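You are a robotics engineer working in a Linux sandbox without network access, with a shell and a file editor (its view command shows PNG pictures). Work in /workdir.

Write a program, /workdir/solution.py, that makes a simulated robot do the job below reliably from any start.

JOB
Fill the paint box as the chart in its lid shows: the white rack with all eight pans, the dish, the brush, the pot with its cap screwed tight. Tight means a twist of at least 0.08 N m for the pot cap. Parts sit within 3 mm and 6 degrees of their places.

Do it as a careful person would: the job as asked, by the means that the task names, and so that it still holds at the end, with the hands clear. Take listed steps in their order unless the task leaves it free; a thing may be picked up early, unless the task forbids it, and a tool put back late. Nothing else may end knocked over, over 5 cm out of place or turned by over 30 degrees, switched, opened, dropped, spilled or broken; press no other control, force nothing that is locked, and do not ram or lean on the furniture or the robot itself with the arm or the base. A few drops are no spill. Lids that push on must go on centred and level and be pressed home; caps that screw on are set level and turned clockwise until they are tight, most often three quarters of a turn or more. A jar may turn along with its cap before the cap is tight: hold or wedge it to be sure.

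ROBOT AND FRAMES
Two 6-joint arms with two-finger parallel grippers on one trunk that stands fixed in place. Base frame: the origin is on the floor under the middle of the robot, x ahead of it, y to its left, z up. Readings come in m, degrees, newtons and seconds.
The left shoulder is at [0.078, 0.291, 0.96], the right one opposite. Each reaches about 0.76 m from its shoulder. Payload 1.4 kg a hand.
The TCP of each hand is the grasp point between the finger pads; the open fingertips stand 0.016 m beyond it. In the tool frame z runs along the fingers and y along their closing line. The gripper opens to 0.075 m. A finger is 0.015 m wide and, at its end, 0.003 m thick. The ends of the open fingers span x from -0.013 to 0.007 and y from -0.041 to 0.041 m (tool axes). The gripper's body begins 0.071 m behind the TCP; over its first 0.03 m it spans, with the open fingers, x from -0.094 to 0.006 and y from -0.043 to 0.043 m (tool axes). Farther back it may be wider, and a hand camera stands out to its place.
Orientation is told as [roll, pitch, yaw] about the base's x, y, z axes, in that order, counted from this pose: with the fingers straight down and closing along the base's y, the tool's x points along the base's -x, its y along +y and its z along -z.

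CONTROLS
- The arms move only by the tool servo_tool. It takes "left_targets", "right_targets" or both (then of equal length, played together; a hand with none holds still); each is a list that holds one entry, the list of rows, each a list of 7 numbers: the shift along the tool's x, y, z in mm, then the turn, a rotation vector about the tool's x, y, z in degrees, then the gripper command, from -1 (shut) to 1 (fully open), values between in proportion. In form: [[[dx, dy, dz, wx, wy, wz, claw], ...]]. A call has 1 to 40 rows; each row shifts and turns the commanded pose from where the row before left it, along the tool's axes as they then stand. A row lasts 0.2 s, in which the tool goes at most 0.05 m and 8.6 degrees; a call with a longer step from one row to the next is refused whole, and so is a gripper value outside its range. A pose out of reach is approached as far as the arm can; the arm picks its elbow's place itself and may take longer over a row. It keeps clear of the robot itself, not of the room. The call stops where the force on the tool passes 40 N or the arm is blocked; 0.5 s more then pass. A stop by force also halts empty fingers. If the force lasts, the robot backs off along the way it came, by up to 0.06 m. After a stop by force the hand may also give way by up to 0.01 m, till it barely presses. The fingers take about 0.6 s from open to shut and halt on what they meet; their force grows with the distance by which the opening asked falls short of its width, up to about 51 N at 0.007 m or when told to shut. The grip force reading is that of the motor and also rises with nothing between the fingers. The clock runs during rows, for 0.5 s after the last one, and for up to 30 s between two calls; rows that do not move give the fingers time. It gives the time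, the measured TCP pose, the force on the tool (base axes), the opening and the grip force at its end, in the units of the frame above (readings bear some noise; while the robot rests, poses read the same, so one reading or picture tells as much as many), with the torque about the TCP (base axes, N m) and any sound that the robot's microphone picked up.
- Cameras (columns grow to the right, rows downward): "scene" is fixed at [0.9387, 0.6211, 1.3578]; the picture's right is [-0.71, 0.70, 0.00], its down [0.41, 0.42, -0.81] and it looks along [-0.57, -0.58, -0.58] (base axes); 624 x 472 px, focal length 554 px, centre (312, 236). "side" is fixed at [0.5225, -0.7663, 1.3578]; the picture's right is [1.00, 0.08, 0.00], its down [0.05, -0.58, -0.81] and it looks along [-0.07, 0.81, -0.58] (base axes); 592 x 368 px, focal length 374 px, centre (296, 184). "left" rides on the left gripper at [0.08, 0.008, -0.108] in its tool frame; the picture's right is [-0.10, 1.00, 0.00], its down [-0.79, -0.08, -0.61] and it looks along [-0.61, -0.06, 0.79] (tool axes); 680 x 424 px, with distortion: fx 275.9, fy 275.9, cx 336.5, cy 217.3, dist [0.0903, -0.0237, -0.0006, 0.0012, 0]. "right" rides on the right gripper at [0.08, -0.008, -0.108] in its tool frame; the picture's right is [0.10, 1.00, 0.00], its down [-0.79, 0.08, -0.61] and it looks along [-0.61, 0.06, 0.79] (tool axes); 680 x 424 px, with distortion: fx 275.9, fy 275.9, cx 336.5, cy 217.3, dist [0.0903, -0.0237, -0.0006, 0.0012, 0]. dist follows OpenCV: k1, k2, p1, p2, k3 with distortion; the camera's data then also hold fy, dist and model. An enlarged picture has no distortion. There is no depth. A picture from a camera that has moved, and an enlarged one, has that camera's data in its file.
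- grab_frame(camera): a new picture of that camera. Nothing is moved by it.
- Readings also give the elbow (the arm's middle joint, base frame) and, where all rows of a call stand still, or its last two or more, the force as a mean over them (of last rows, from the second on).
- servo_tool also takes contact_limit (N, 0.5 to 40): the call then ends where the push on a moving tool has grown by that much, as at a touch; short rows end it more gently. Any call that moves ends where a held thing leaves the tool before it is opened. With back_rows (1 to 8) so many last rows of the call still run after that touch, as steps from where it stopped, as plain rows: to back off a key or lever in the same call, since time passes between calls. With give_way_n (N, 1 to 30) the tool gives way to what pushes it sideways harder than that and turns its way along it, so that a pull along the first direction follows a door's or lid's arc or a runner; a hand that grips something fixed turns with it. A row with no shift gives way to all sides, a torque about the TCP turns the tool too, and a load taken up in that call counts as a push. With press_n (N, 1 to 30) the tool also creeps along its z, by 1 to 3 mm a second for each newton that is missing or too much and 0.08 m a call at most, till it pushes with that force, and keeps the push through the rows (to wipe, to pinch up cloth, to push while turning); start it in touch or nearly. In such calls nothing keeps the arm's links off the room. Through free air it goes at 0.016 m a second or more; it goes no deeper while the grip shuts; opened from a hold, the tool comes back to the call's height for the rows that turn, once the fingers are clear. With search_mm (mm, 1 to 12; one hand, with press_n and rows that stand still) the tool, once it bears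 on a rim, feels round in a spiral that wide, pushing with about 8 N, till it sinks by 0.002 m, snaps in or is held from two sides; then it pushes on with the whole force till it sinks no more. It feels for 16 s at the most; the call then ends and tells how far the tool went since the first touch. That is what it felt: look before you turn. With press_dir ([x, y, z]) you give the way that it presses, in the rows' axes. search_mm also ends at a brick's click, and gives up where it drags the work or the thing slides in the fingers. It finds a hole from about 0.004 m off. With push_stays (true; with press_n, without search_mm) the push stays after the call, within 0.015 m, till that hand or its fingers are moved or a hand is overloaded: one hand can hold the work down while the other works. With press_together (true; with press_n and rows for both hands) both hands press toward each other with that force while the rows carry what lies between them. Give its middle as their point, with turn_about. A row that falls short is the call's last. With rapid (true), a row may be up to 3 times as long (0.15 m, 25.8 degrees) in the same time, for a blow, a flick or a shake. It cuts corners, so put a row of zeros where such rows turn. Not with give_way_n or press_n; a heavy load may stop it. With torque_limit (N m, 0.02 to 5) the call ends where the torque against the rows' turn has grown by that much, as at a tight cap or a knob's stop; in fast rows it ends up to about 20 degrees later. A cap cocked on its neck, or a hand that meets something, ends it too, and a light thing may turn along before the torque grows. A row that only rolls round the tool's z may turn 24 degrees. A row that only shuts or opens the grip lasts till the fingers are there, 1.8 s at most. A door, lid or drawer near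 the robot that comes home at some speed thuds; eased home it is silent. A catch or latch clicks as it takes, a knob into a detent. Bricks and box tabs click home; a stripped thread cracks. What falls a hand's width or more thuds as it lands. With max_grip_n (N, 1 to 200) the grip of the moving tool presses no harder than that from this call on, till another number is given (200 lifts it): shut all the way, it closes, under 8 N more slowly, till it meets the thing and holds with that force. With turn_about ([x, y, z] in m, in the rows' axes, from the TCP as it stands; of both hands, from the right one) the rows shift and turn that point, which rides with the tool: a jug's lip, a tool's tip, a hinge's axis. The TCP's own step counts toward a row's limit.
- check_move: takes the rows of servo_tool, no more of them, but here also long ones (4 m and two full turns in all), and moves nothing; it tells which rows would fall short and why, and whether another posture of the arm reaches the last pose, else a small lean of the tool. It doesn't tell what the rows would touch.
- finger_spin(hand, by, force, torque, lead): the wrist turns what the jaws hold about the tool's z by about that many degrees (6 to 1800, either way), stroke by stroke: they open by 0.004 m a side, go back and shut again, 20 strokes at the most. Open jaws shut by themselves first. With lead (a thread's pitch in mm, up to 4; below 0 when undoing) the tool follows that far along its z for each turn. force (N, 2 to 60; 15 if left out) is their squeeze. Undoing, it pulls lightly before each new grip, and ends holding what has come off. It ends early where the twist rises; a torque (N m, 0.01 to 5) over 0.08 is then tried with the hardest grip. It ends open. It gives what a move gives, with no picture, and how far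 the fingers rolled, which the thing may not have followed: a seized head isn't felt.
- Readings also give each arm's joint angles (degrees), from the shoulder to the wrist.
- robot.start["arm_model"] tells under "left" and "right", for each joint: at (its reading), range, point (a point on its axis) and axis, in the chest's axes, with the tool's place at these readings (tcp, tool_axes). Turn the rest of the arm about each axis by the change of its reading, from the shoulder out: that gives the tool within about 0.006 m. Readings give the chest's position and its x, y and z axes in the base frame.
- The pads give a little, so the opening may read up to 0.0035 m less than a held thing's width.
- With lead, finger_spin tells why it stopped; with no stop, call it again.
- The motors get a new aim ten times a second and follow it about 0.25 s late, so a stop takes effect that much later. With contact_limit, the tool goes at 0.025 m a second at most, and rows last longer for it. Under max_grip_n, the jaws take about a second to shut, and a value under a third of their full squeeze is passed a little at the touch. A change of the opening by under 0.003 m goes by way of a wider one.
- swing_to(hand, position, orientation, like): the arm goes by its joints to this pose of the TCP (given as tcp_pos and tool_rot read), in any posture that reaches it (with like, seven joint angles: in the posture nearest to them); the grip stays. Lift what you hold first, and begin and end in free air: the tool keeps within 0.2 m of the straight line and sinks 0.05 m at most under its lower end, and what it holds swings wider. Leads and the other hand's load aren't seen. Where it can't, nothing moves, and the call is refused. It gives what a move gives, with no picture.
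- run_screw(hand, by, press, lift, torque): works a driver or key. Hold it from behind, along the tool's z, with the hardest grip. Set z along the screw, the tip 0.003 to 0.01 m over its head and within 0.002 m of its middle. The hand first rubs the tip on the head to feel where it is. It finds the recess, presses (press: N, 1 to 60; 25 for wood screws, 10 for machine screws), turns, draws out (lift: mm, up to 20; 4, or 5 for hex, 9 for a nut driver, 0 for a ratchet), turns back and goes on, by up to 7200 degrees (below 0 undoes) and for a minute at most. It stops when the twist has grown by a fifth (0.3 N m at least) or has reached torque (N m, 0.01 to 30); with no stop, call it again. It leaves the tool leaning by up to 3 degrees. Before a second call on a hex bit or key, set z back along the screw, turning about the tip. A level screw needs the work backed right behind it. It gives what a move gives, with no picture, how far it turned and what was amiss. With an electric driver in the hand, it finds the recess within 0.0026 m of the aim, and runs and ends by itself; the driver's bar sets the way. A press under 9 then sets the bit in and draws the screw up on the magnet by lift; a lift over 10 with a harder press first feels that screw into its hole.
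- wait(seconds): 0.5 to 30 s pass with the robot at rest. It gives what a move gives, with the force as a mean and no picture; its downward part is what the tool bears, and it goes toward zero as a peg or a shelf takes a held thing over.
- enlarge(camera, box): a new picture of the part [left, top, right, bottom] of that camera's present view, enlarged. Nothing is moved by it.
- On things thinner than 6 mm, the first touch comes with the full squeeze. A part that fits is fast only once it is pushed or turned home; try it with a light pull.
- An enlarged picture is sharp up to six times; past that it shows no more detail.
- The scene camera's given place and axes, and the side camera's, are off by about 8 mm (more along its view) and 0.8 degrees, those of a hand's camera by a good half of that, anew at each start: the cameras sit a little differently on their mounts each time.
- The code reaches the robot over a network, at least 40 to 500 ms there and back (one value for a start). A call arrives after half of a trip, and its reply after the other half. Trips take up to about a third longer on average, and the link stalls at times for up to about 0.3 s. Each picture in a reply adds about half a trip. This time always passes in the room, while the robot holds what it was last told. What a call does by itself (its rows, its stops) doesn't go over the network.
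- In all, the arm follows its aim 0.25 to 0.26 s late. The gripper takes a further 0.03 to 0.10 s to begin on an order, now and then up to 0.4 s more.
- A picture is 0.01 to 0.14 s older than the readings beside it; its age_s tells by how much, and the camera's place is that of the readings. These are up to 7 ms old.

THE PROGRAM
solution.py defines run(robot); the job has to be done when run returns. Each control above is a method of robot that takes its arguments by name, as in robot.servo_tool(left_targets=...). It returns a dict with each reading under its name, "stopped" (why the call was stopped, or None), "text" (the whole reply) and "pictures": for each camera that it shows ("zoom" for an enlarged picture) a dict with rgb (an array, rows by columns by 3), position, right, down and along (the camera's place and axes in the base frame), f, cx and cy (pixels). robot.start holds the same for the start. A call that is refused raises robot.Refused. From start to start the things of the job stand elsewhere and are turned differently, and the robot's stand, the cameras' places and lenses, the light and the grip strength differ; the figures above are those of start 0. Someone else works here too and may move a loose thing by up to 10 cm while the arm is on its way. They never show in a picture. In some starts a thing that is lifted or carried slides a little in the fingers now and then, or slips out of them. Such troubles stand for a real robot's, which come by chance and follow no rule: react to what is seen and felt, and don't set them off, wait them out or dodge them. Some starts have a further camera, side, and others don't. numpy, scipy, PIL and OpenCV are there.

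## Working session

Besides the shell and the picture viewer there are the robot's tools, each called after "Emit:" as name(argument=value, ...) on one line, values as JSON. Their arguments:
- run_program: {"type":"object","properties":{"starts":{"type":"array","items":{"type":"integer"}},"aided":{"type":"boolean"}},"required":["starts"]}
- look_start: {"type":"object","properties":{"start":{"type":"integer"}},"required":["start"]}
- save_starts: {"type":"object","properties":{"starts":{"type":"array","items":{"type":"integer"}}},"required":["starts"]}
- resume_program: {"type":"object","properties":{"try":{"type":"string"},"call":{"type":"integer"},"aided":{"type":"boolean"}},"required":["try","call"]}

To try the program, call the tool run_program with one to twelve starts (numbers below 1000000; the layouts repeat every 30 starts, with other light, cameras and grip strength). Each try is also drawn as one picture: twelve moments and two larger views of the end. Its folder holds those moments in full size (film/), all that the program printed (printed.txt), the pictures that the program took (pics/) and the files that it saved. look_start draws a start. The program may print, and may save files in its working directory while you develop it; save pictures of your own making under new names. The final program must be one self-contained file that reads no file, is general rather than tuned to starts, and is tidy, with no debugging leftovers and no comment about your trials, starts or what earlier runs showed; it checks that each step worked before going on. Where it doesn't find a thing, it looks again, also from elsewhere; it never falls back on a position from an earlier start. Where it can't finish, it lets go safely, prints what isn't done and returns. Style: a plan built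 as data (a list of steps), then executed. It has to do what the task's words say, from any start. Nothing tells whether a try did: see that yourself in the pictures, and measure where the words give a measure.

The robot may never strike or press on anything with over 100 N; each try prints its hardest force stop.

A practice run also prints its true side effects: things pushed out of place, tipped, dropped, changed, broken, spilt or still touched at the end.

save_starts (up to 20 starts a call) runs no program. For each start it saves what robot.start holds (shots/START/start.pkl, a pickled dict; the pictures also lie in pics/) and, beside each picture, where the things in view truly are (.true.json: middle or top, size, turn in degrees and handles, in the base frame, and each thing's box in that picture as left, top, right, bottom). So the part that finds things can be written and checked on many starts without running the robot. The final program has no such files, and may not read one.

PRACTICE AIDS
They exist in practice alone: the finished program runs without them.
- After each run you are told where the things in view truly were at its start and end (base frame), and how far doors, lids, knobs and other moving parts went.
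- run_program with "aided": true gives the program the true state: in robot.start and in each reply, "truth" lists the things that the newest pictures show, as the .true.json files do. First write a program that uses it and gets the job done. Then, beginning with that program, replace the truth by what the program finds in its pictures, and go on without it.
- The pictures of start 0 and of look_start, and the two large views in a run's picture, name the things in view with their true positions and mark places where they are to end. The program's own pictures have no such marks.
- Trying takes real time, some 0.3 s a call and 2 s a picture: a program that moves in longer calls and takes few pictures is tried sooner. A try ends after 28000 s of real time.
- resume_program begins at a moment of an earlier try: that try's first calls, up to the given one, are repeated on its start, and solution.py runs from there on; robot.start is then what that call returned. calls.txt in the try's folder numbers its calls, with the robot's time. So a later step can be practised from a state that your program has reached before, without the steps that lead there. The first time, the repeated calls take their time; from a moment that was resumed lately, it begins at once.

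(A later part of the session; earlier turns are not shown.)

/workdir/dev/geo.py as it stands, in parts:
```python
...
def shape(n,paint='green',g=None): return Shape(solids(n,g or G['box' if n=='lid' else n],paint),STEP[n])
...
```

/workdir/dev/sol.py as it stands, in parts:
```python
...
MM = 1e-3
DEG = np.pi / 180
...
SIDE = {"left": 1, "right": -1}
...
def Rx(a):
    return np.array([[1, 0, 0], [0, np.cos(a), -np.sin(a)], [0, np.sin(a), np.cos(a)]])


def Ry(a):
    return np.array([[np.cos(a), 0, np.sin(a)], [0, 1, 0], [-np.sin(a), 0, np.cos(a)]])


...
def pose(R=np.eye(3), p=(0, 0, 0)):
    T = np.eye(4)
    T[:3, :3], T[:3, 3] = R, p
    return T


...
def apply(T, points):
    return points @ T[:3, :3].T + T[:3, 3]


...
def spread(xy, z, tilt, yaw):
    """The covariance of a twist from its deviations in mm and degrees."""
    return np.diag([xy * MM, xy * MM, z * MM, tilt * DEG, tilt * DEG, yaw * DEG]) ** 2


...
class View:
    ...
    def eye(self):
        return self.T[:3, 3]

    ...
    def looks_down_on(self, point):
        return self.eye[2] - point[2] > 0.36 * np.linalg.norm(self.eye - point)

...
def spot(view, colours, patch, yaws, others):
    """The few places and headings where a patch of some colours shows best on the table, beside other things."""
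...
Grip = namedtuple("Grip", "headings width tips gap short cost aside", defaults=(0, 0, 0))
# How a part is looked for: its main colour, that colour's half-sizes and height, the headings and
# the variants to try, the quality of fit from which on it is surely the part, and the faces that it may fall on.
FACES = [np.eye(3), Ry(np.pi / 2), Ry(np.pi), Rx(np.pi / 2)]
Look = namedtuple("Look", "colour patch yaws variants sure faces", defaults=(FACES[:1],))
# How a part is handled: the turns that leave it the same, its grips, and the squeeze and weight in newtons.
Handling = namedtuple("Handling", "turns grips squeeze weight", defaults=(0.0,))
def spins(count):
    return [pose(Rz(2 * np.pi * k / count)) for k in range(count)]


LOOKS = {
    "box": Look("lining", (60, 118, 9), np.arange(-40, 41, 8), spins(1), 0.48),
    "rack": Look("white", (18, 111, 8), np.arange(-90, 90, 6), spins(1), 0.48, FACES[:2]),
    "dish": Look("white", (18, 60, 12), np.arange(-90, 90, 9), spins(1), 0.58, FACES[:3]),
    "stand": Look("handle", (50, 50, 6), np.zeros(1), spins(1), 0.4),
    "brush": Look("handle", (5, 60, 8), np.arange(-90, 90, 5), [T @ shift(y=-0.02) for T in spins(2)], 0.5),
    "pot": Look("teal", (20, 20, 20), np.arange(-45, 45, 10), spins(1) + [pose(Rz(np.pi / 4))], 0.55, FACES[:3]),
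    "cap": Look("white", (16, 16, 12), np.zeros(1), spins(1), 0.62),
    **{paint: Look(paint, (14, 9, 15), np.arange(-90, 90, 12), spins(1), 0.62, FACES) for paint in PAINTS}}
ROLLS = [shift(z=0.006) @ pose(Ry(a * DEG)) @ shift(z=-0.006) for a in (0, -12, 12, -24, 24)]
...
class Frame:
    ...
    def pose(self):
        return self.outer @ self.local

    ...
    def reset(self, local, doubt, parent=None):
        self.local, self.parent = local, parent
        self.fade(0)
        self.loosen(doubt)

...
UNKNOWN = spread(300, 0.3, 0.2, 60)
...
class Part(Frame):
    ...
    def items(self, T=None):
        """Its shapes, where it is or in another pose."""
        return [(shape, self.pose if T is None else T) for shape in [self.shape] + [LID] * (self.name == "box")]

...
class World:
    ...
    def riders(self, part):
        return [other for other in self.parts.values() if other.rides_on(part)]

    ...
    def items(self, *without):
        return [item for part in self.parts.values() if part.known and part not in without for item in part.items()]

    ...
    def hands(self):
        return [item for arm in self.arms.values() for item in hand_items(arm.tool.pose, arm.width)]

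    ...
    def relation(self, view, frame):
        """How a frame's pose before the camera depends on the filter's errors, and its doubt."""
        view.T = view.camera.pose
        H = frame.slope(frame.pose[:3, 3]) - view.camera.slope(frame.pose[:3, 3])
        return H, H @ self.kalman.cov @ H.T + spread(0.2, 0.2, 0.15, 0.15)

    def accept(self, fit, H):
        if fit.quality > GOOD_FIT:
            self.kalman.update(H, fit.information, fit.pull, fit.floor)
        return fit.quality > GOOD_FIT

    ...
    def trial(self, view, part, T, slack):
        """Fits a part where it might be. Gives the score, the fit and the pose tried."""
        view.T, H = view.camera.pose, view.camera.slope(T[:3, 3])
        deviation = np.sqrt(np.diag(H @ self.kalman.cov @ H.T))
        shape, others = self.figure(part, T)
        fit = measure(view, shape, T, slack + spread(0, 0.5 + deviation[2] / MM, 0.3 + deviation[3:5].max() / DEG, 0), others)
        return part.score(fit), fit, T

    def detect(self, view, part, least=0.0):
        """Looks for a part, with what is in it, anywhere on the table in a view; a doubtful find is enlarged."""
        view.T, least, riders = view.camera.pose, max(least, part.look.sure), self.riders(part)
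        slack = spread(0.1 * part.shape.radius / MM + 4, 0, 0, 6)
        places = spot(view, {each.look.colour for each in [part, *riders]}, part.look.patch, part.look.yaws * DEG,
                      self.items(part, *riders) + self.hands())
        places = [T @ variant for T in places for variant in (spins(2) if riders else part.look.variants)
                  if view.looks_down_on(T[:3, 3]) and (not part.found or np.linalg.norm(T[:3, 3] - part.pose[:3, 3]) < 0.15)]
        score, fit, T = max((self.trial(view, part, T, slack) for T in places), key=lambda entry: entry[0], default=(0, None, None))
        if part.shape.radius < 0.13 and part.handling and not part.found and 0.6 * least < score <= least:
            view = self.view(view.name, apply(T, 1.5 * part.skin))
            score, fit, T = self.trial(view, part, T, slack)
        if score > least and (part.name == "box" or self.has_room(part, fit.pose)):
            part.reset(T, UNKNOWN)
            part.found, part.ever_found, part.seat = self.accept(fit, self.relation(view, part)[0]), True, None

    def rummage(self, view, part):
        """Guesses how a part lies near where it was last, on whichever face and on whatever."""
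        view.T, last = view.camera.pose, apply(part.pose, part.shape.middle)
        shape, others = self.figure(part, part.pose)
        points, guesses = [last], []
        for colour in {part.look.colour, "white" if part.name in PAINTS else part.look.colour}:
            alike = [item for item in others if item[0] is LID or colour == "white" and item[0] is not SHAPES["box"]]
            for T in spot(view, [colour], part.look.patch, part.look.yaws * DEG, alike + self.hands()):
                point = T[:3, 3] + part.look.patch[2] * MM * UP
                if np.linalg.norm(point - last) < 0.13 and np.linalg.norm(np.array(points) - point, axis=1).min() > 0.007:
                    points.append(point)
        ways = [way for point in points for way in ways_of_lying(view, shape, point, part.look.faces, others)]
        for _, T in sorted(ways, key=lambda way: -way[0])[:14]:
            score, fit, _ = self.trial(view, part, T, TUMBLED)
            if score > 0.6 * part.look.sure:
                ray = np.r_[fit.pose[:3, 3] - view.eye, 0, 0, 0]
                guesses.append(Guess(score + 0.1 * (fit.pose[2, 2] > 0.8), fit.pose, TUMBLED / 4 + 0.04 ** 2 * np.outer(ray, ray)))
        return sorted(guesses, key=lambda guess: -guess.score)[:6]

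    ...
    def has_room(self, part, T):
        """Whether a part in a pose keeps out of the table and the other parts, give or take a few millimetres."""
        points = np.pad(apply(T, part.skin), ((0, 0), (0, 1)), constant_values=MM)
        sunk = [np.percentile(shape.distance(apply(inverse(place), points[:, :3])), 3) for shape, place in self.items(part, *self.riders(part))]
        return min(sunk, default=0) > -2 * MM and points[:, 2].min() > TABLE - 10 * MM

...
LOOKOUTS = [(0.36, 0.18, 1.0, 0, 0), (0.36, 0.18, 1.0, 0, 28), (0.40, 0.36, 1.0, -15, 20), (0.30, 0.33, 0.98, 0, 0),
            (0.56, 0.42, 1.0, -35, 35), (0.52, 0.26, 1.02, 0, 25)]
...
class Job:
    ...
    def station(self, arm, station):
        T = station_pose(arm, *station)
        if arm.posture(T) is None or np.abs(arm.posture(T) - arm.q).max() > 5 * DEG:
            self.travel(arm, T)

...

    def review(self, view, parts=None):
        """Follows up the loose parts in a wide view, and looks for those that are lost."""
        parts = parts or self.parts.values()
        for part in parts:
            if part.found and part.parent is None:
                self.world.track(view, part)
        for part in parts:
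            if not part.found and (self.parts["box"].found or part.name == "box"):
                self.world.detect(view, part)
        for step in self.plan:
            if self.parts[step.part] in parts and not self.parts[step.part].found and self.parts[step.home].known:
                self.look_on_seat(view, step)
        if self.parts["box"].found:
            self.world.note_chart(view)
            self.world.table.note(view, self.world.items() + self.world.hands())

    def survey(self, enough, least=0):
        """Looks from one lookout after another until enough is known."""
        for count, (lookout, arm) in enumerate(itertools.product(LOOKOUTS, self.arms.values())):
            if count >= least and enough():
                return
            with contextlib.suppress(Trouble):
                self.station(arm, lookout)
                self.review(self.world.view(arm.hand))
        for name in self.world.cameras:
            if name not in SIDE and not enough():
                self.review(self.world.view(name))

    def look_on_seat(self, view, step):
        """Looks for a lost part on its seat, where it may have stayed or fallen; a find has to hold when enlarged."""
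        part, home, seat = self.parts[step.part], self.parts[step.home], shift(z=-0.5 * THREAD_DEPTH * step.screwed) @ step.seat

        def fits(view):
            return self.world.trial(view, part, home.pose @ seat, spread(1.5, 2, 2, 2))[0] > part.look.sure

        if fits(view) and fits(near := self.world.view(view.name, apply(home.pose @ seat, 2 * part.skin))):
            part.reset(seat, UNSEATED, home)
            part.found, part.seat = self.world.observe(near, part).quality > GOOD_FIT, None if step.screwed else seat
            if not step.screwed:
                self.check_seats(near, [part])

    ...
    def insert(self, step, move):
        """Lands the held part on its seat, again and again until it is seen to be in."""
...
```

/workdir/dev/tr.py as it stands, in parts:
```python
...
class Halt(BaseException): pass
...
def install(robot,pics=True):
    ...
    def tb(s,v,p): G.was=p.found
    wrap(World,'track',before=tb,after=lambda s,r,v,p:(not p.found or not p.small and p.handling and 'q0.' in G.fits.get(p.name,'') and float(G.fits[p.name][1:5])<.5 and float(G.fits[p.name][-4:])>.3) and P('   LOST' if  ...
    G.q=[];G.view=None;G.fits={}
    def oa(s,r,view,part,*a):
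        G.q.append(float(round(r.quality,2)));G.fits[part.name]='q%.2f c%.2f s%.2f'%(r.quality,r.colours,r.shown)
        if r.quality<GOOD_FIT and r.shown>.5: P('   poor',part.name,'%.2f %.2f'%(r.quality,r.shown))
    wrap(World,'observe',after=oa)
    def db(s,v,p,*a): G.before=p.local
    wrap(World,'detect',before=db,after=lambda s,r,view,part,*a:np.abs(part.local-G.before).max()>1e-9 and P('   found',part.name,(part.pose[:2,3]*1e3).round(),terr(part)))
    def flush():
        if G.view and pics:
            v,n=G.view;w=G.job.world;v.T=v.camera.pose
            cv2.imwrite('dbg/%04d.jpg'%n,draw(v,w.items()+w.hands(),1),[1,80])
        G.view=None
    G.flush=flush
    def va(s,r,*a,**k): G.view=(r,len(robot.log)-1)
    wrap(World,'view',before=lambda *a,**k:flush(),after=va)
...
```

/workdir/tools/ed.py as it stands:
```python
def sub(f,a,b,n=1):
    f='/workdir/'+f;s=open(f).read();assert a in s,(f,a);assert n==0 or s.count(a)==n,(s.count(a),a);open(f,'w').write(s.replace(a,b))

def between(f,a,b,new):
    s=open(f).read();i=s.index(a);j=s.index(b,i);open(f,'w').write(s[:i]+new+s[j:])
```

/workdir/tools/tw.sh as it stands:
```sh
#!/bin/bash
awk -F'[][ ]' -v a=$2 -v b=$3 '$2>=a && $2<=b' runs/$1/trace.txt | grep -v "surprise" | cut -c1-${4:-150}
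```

```bash
cd /workdir && cp dev/sol.py dev/sol030.py && python - <<'E'
import sys; sys.path.insert(0,'tools')
from ed import *
sub('src/d_parts.py','''# How a part is looked for: its main colour, that colour's half-sizes and height, the headings and
# the variants to try, the quality of fit from which on it is surely the part, and the faces that it may fall on.
FACES = [np.eye(3), Ry(np.pi / 2), Ry(np.pi), Rx(np.pi / 2)]
Look = namedtuple("Look", "colour patch yaws variants sure faces", defaults=(FACES[:1],))
''','''# How a part is looked for: its main colour, that colour's half-sizes and height, the headings and the variants
# to try, the score that tells it near its last place, the score that tells it anywhere, and the faces that it may fall on.
FACES = [np.eye(3), Ry(np.pi / 2), Ry(np.pi), Rx(np.pi / 2)]
Look = namedtuple("Look", "colour patch yaws variants sure certain faces", defaults=(FACES[:1],))
''')
for a,b in (('spins(1), 0.48),','spins(1), 0.48, 0.48),'),('spins(1), 0.48, FACES[:2]','spins(1), 0.48, 0.56, FACES[:2]'),('0.58, FACES[:3]','0.58, 0.66, FACES[:3]'),
    ('spins(1), 0.4),','spins(1), 0.4, 0.4),'),('spins(2)], 0.5),','spins(2)], 0.5, 0.7),'),('0.55, FACES[:3]','0.55, 0.6, FACES[:3]'),('spins(1), 0.62),','spins(1), 0.62, 0.68),'),('0.62, FACES)','0.62, 0.74, FACES)')):
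    sub('src/d_parts.py',a,b)
between('src/g_world.py','    def detect(self','    def rummage(','''    def detect(self, view, part, least=0.0, wary=False):
        """Looks for a part, with what is in it, anywhere on the table in a view; a doubtful find is enlarged.

        Other things can resemble a part, so a wary look asks more of a find that is away from its last place.
        """
        def nearby(T):
            return part.ever_found and np.linalg.norm(T[:3, 3] - part.pose[:3, 3]) < 0.15

        view.T, riders = view.camera.pose, self.riders(part)
        slack = spread(0.1 * part.shape.radius / MM + 4, 0, 0, 6)
        places = spot(view, {each.look.colour for each in [part, *riders]}, part.look.patch, part.look.yaws * DEG,
                      self.items(part, *riders) + self.hands())
        places = [T @ variant for T in places for variant in (spins(2) if riders else part.look.variants)
                  if view.looks_down_on(T[:3, 3]) and (not part.found or nearby(T))]
        if not places:
            return
        score, fit, T = max((self.trial(view, part, T, slack) for T in places), key=lambda entry: entry[0])
        least = max(least, part.look.certain if wary and not nearby(T) else part.look.sure)
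        if part.shape.radius < 0.13 and part.handling and not part.found and 0.6 * part.look.sure < score <= least:
            view = self.view(view.name, apply(T, 1.5 * part.skin))
            score, fit, T = self.trial(view, part, T, slack)
        if score > least and (part.name == "box" or self.has_room(part, fit.pose)):
            part.reset(T, UNKNOWN)
            part.found, part.ever_found, part.seat = self.accept(fit, self.relation(view, part)[0]), True, None

''')
sub('src/i_job.py','def review(self, view, parts=None):','def review(self, view, parts=None, wary=True):')
sub('src/i_job.py','self.world.detect(view, part)','self.world.detect(view, part, wary=wary)')
between('src/i_job.py','    def survey(self','    def look_on_seat','''    def survey(self, enough, least=0):
        """Looks from one lookout after another until enough is known; on a second round, weaker finds count too."""
        for count, (wary, lookout, arm) in enumerate(itertools.product((True, False), LOOKOUTS, self.arms.values())):
            if count >= least and enough():
                return
            with contextlib.suppress(Trouble):
                self.station(arm, lookout)
                self.review(self.world.view(arm.hand), wary=wary)
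        for name in self.world.cameras:
            if name not in SIDE and not enough():
                self.review(self.world.view(name), wary=False)

''')
sub('dev/tr.py',"def db(s,v,p,*a): G.before","def db(s,v,p,*a,**k): G.before")
sub('dev/tr.py',"after=lambda s,r,view,part,*a:np.abs(part.local","after=lambda s,r,view,part,*a,**k:np.abs(part.local")
E
python tools/build.py; tools/tw.sh 030_start181 280 350 140 | grep -v "sight\|press\|glide\|settle"; grep -B7 "recover pot" runs/030_start193/trace.txt | cut -c1-140;  grep -B7 "recover orange" runs/030_start126/trace.txt | cut -c1-140; tools/tw.sh 030_start180 40 109 110 | grep "PICK\|sight" | head -16
```

```text
2306 lines
[282 569]  SEAT dish q0.53 c1.00 s0.98 [ 0.  -0.3  0.2  0.  -0.  -0.2] true [-0.  -1.  -0.1] yaw 0 tilt 0
[282 569] PICK brush right w 11.5 lean 8 cost 1.9 2.0  q [ -1.  51.  78.  52.  80. -88.]
[285 581]  approached True err [-0.7 -0.6 -0.2] z 0.766 tilt 15
[290 590]  held w 11.1 in hand [-0.69  0.01 -0.8   0.02  0.03 -0.01]
[307 618]  SEAT brush q0.86 c1.00 s1.00 [-0.1 -0.3 -0.1 -0.1  0.  -0.1] true [ 0.  -1.   0.5] yaw 0 tilt 31
[307 618] TROUBLE no way to bring the pot to its place
[307 618] TROUBLE no way to bring the pot to its place
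[307 618] TROUBLE no way to bring the pot to its place
[307 618] TROUBLE no way to bring the cap to its place
[307 618] TROUBLE no way to bring the cap to its place
[307 618] TROUBLE no way to bring the cap to its place
[310 648]  SEAT pink q0.79 c1.00 s0.93 [ 0.1 -0.1  0.1  0.   0.  -0. ] true [ 1.  -0.5  0.2] yaw 0 tilt 0
[310 648]  SEAT purple q0.84 c1.00 s0.98 [ 0.2 -0.1  0.2  0.   0.1  0. ] true [ 0.  -0.5  0.2] yaw 180 tilt 0
[310 648]  SEAT red q0.78 c1.00 s0.97 [ 0.   0.1  0.  -0.1  0.  -0.1] true [0.  0.  0.2] yaw -1 tilt 0
[310 648]  SEAT blue q0.85 c1.00 s0.98 [ 0.  -0.   0.   0.   0.1  0. ] true [0.  0.  0.2] yaw 180 tilt 0
[310 648]  SEAT orange q0.76 c1.00 s0.97 [-0.  -0.1 -0.1 -0.1  0.  -0. ] true [ 0.  -0.5  0.2] yaw 0 tilt 0
[310 648]  SEAT green q0.86 c1.00 s0.98 [ 0.1 -0.1  0.1 -0.   0.1  0. ] true [ 0.  -0.5  0.2] yaw 0 tilt 0
[310 648]  SEAT yellow q0.79 c1.00 s0.96 [-0.   0.1  0.1 -0.2  0.  -0. ] true [0.  0.  0.2] yaw 0 tilt 0
[310 648]  SEAT black q0.77 c1.00 s0.98 [ 0.   0.   0.  -0.  -0.1  0.1] true [0.  0.  0.2] yaw 0 tilt 0
[310 648]  SEAT rack q0.76 c1.00 s0.99 [ 0.1 -0.1  0.1  0.   0.1 -0. ] true [-0.5  0.   0.2] yaw 0 tilt 0
[310 648]  SEAT dish q0.68 c1.00 s0.99 [ 0.1 -0.3  0.   0.  -0.4  0. ] true [-0.  -1.  -0.1] yaw 0 tilt 0
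[310 648]  SEAT brush q0.92 c1.00 s0.99 [ 0.1 -0.3 -0.  -0.1  0.1 -0. ] true [ 0.  -1.   0.5] yaw 0 tilt 31
[310 648] TROUBLE no way to bring the pot to its place
[310 648] TROUBLE no way to bring the pot to its place
[310 648] TROUBLE no way to bring the pot to its place
[310 648] TROUBLE no way to bring the cap to its place
[310 648] TROUBLE no way to bring the cap to its place
[310 648] TROUBLE no way to bring the cap to its place
[313 679]  SEAT pink q0.78 c1.00 s0.93 [ 0.1 -0.1  0.1  0.1  0.  -0. ] true [ 1.  -0.5  0.2] yaw 0 tilt 0
[313 679]  SEAT purple q0.84 c1.00 s0.98 [ 0.2 -0.1  0.2  0.   0.   0. ] true [ 0.  -0.5  0.2] yaw 180 tilt 0
[313 679]  SEAT red q0.79 c1.00 s0.97 [-0.   0.1  0.  -0.1  0.  -0. ] true [0.  0.  0.2] yaw -1 tilt 0
[313 679]  SEAT blue q0.85 c1.00 s0.98 [ 0.  -0.   0.   0.   0.1  0. ] true [0.  0.  0.2] yaw 180 tilt 0
[313 679]  SEAT orange q0.77 c1.00 s0.97 [-0.1  0.  -0.1 -0.1 -0.  -0. ] true [ 0.  -0.5  0.2] yaw 0 tilt 0
[313 679]  SEAT green q0.85 c1.00 s0.98 [ 0.1 -0.1  0.1 -0.   0.1  0. ] true [ 0.  -0.5  0.2] yaw 0 tilt 0
[313 679]  SEAT yellow q0.80 c1.00 s0.96 [-0.   0.1  0.1 -0.2  0.   0. ] true [0.  0.  0.2] yaw 0 tilt 0
[313 679]  SEAT black q0.79 c1.00 s0.98 [ 0.  -0.1  0.   0.  -0.   0.1] true [0.  0.  0.2] yaw 0 tilt 0
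[313 679]  SEAT rack q0.77 c1.00 s0.99 [ 0.1 -0.1  0.1 -0.   0.1 -0.1] true [-0.5  0.   0.2] yaw 0 tilt 0
[313 679]  SEAT dish q0.69 c1.00 s0.99 [ 0.1 -0.3  0.1 -0.  -0.4 -0. ] true [-0.  -1.  -0.1] yaw 0 tilt 0
[313 679]  SEAT brush q0.92 c1.00 s0.99 [ 0.1 -0.3 -0.  -0.1  0.1 -0.1] true [ 0.  -1.   0.5] yaw 0 tilt 31
[313 679] PICK box right w 6.7 lean 24 cost 2.2 2.1 spot q [10. 56. 68. 34. 93.  9.]
[315 688]  approached True err [-0.7 -0.8  0.1] z 0.773 tilt 0
[321 698]  held w 6.7 in hand [-1.75  0.01 -1.96 -0.09 -0.26  0.02]
[321 698]  set down at [564.44 -37.42] 0
[329 718]  set [570.14 -41.68] err [-0.9  1.3 -0.1] z 0.773 tilt 0
[329 718] PICK pot right w 0 lean 68 cost 8.7 8.7 spot q [  -1.   84.   43.  -11.   57. -105.]
[332 734]  approached True err [-1.1 -0.4  0.8] z 0.774 tilt 0
[332 734]  RAKE pot [0.783, -0.251, 0.774]
[343 764]  set raked True [ 723.24 -254.54] [0.724, -0.254, 0.774] err [-0.8 -0.5  0.2] z 0.774 tilt 0
[343 764] PICK pot right w 40 lean 46 cost 5.5 5.8  q [ 4. 72. 44. 18. 90.  0.]
[346 779]  approached True err [-0.8 -1.2  0. ] z 0.774 tilt 0
[280 595]   sight [-0.   1.2  0.5 -0.3 -0.5  0.1] q [0.6, 0.91] true [-1.8  1.1  0.4] yaw 1 tilt 27
[280 595]    surprise 2.2
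[283 600]    surprise 1.0
[283 600]  SEAT brush q0.92 c1.00 s0.99 [ 0.2  0.7  0.4 -0.4  0.1  0.1] true [0.5 1.2 0.5] yaw 0 tilt 21
[283 600] PICK pot right w 40 lean 8 cost 1.0 1.3 spot q [ 14.  24. 123.  26.  89. -14.]
[285 610]  approached True err [-2.3  2.5  0.4] z 0.774 tilt 0
[288 617]    poor pot 0.03 1.00
[290 620]  recover pot the pot is not held
[108 254]   sight [-0.4  0.3  0.4 -0.   0.2  0. ] q [0.66, 0.66] true [ 0.2 -0.   0.2] yaw 179 tilt 0
[108 254]    surprise 0.7
[111 260]    surprise 0.3
[111 260]  SEAT blue q0.80 c1.00 s0.99 [ 0.1 -0.2  0.1  0.   0.1  0.1] true [ 0.  -0.   0.2] yaw 180 tilt 0
[111 260] PICK orange left w 30 lean 8 cost 1.3 1.8  q [ 45.  48.  81.  46.  88. -25.]
[113 269]  approached True err [ 5.5 -3.8 -0.5] z 0.768 tilt 0
[116 275]    poor orange 0.01 1.00
[119 282]  recover orange the orange is not held
[41 88]   sight [-1.2 -0.7  8.4  0.2  0.2  0. ] q [0.69, 0.69] true [-2.  -0.6  9.2] yaw -179 tilt 0
[48 98]   sight [ 1.4  0.3  3.   0.  -0.4  0. ] q [0.69, 0.66] true [-0.1  0.5  4.2] yaw -179 tilt 1
[50 100]   sight [-0.6  0.1  6.2 -0.1  0.6 -0.2] q [0.68, 0.65] true [-0.7 -0.5  6.2] yaw -180 tilt 0
[57 111]   sight [ 1.5  0.1  2.8 -0.2 -0.8 -0. ] q [0.69, 0.66] true [0.3 0.5 3.2] yaw -180 tilt 1
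[59 113]   sight [ 0.2 -0.   7.  -0.1  0.3 -0.2] q [0.68, 0.63] true [ 0.7 -0.5  7.2] yaw -180 tilt 0
[68 127]   sight [ 1.3  0.1  2.2 -0.2 -0.5 -0.2] q [0.69, 0.67] true [0.6 0.5 3.2] yaw -180 tilt 1
[70 129]   sight [ 0.3 -0.1  7.4 -0.2  0.6 -0.1] q [0.64, 0.67] true [1.  0.5 7.2] yaw -180 tilt 0
[77 140]   sight [ 1.7  0.   2.4 -0.2 -1.  -0.3] q [0.68, 0.64] true [0.  0.5 3.2] yaw -180 tilt 1
[79 142]   sight [ 0.6 -0.4  6.7 -0.1  0.4 -0.2] q [0.67, 0.64] true [1.4 0.5 7.2] yaw -180 tilt 0
[84 150]   sight [ 1.4  0.   2.4 -0.2 -0.7 -0.3] q [0.69, 0.66] true [-0.7 -0.5  3.2] yaw -180 tilt 1
[86 152]   sight [ 0.6 -0.3  7.5 -0.3  0.3  0. ] q [0.69, 0.67] true [ 0.7 -0.5  8.2] yaw -180 tilt 0
[93 163]   sight [ 1.5 -0.   2.2 -0.2 -0.8 -0.3] q [0.69, 0.65] true [-0.3  0.5  3.2] yaw -180 tilt 1
[95 166]   sight [ 1.5  0.1  6.2 -0.3  0.5 -1.2] q [0.69, 0.63] true [0.1 0.5 7.2] yaw -180 tilt 0
[100 173]   sight [ 0.9  0.1  2.2 -0.2 -0.4 -0.2] q [0.7, 0.65] true [0.5 0.5 3.2] yaw -180 tilt 1
[102 176]   sight [ 0.4  0.7  5.5  0.1  0.6 -0.3] q [0.67, 0.65] true [0.8 0.5 6.2] yaw -180 tilt 0
[109 186]   sight [ 1.   0.   2.2 -0.3 -0.7 -0.4] q [0.71, 0.67] true [-0.2  0.6  3.2] yaw -180 tilt 1
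```

```bash
cd /workdir; ls; ls src tools dev | head -100; wc -l src/*.py
```

```text
dev
fallback_026.py
pics
runs
shots
solution.py
src
src_old1
src_old2
src_old3
src_old4
src_old5
src_old6
start0
tools
view
dev:
G.json
__pycache__
dbg.py
geo.py
glides.pkl
h.py
kin.py
rec.py
rp.py
sights.pkl
sol.py
sol019.py
sol028.py
sol030.py
tr.py
vis.py

src:
a_frames.py
b_shapes.py
c_vision.py
d_parts.py
e_filter.py
f_arm.py
g_world.py
h_planner.py
i_job.py

tools:
__pycache__
ba.py
build.py
c0.py
c1.py
c2.py
c3.py
c4.py
c5.py
ch.py
col.py
d1.py
d2.py
d3.py
d4.py
d5.py
ed.py
f1.py
fb.py
g1.py
g2.py
g3.py
im.py
j1.py
j2.py
k1.py
k2.py
k3.py
m1.py
mont.py
p1.py
p2.py
p3.py
p4.py
p5.py
p6.py
p7.py
r1.py
r2.py
r3.py
r4.py
r5.py
r6.py
reach.py
reach2.py
reach3.py
rect.py
s1.py
s2.py
s3.py
s4.py
s5.py
s6.py
s7.py
sl.py
summ.py
summ2.py
t1.py
t2.py
t3.py
t4.py
t5.py
t6.py
tags.py
tv.sh
tw.sh
u1.py
v1.py
v2.py
v3.py
   180 src/a_frames.py
   184 src/b_shapes.py
   304 src/c_vision.py
   107 src/d_parts.py
   111 src/e_filter.py
   191 src/f_arm.py
   310 src/g_world.py
   325 src/h_planner.py
   578 src/i_job.py
  2290 total
```

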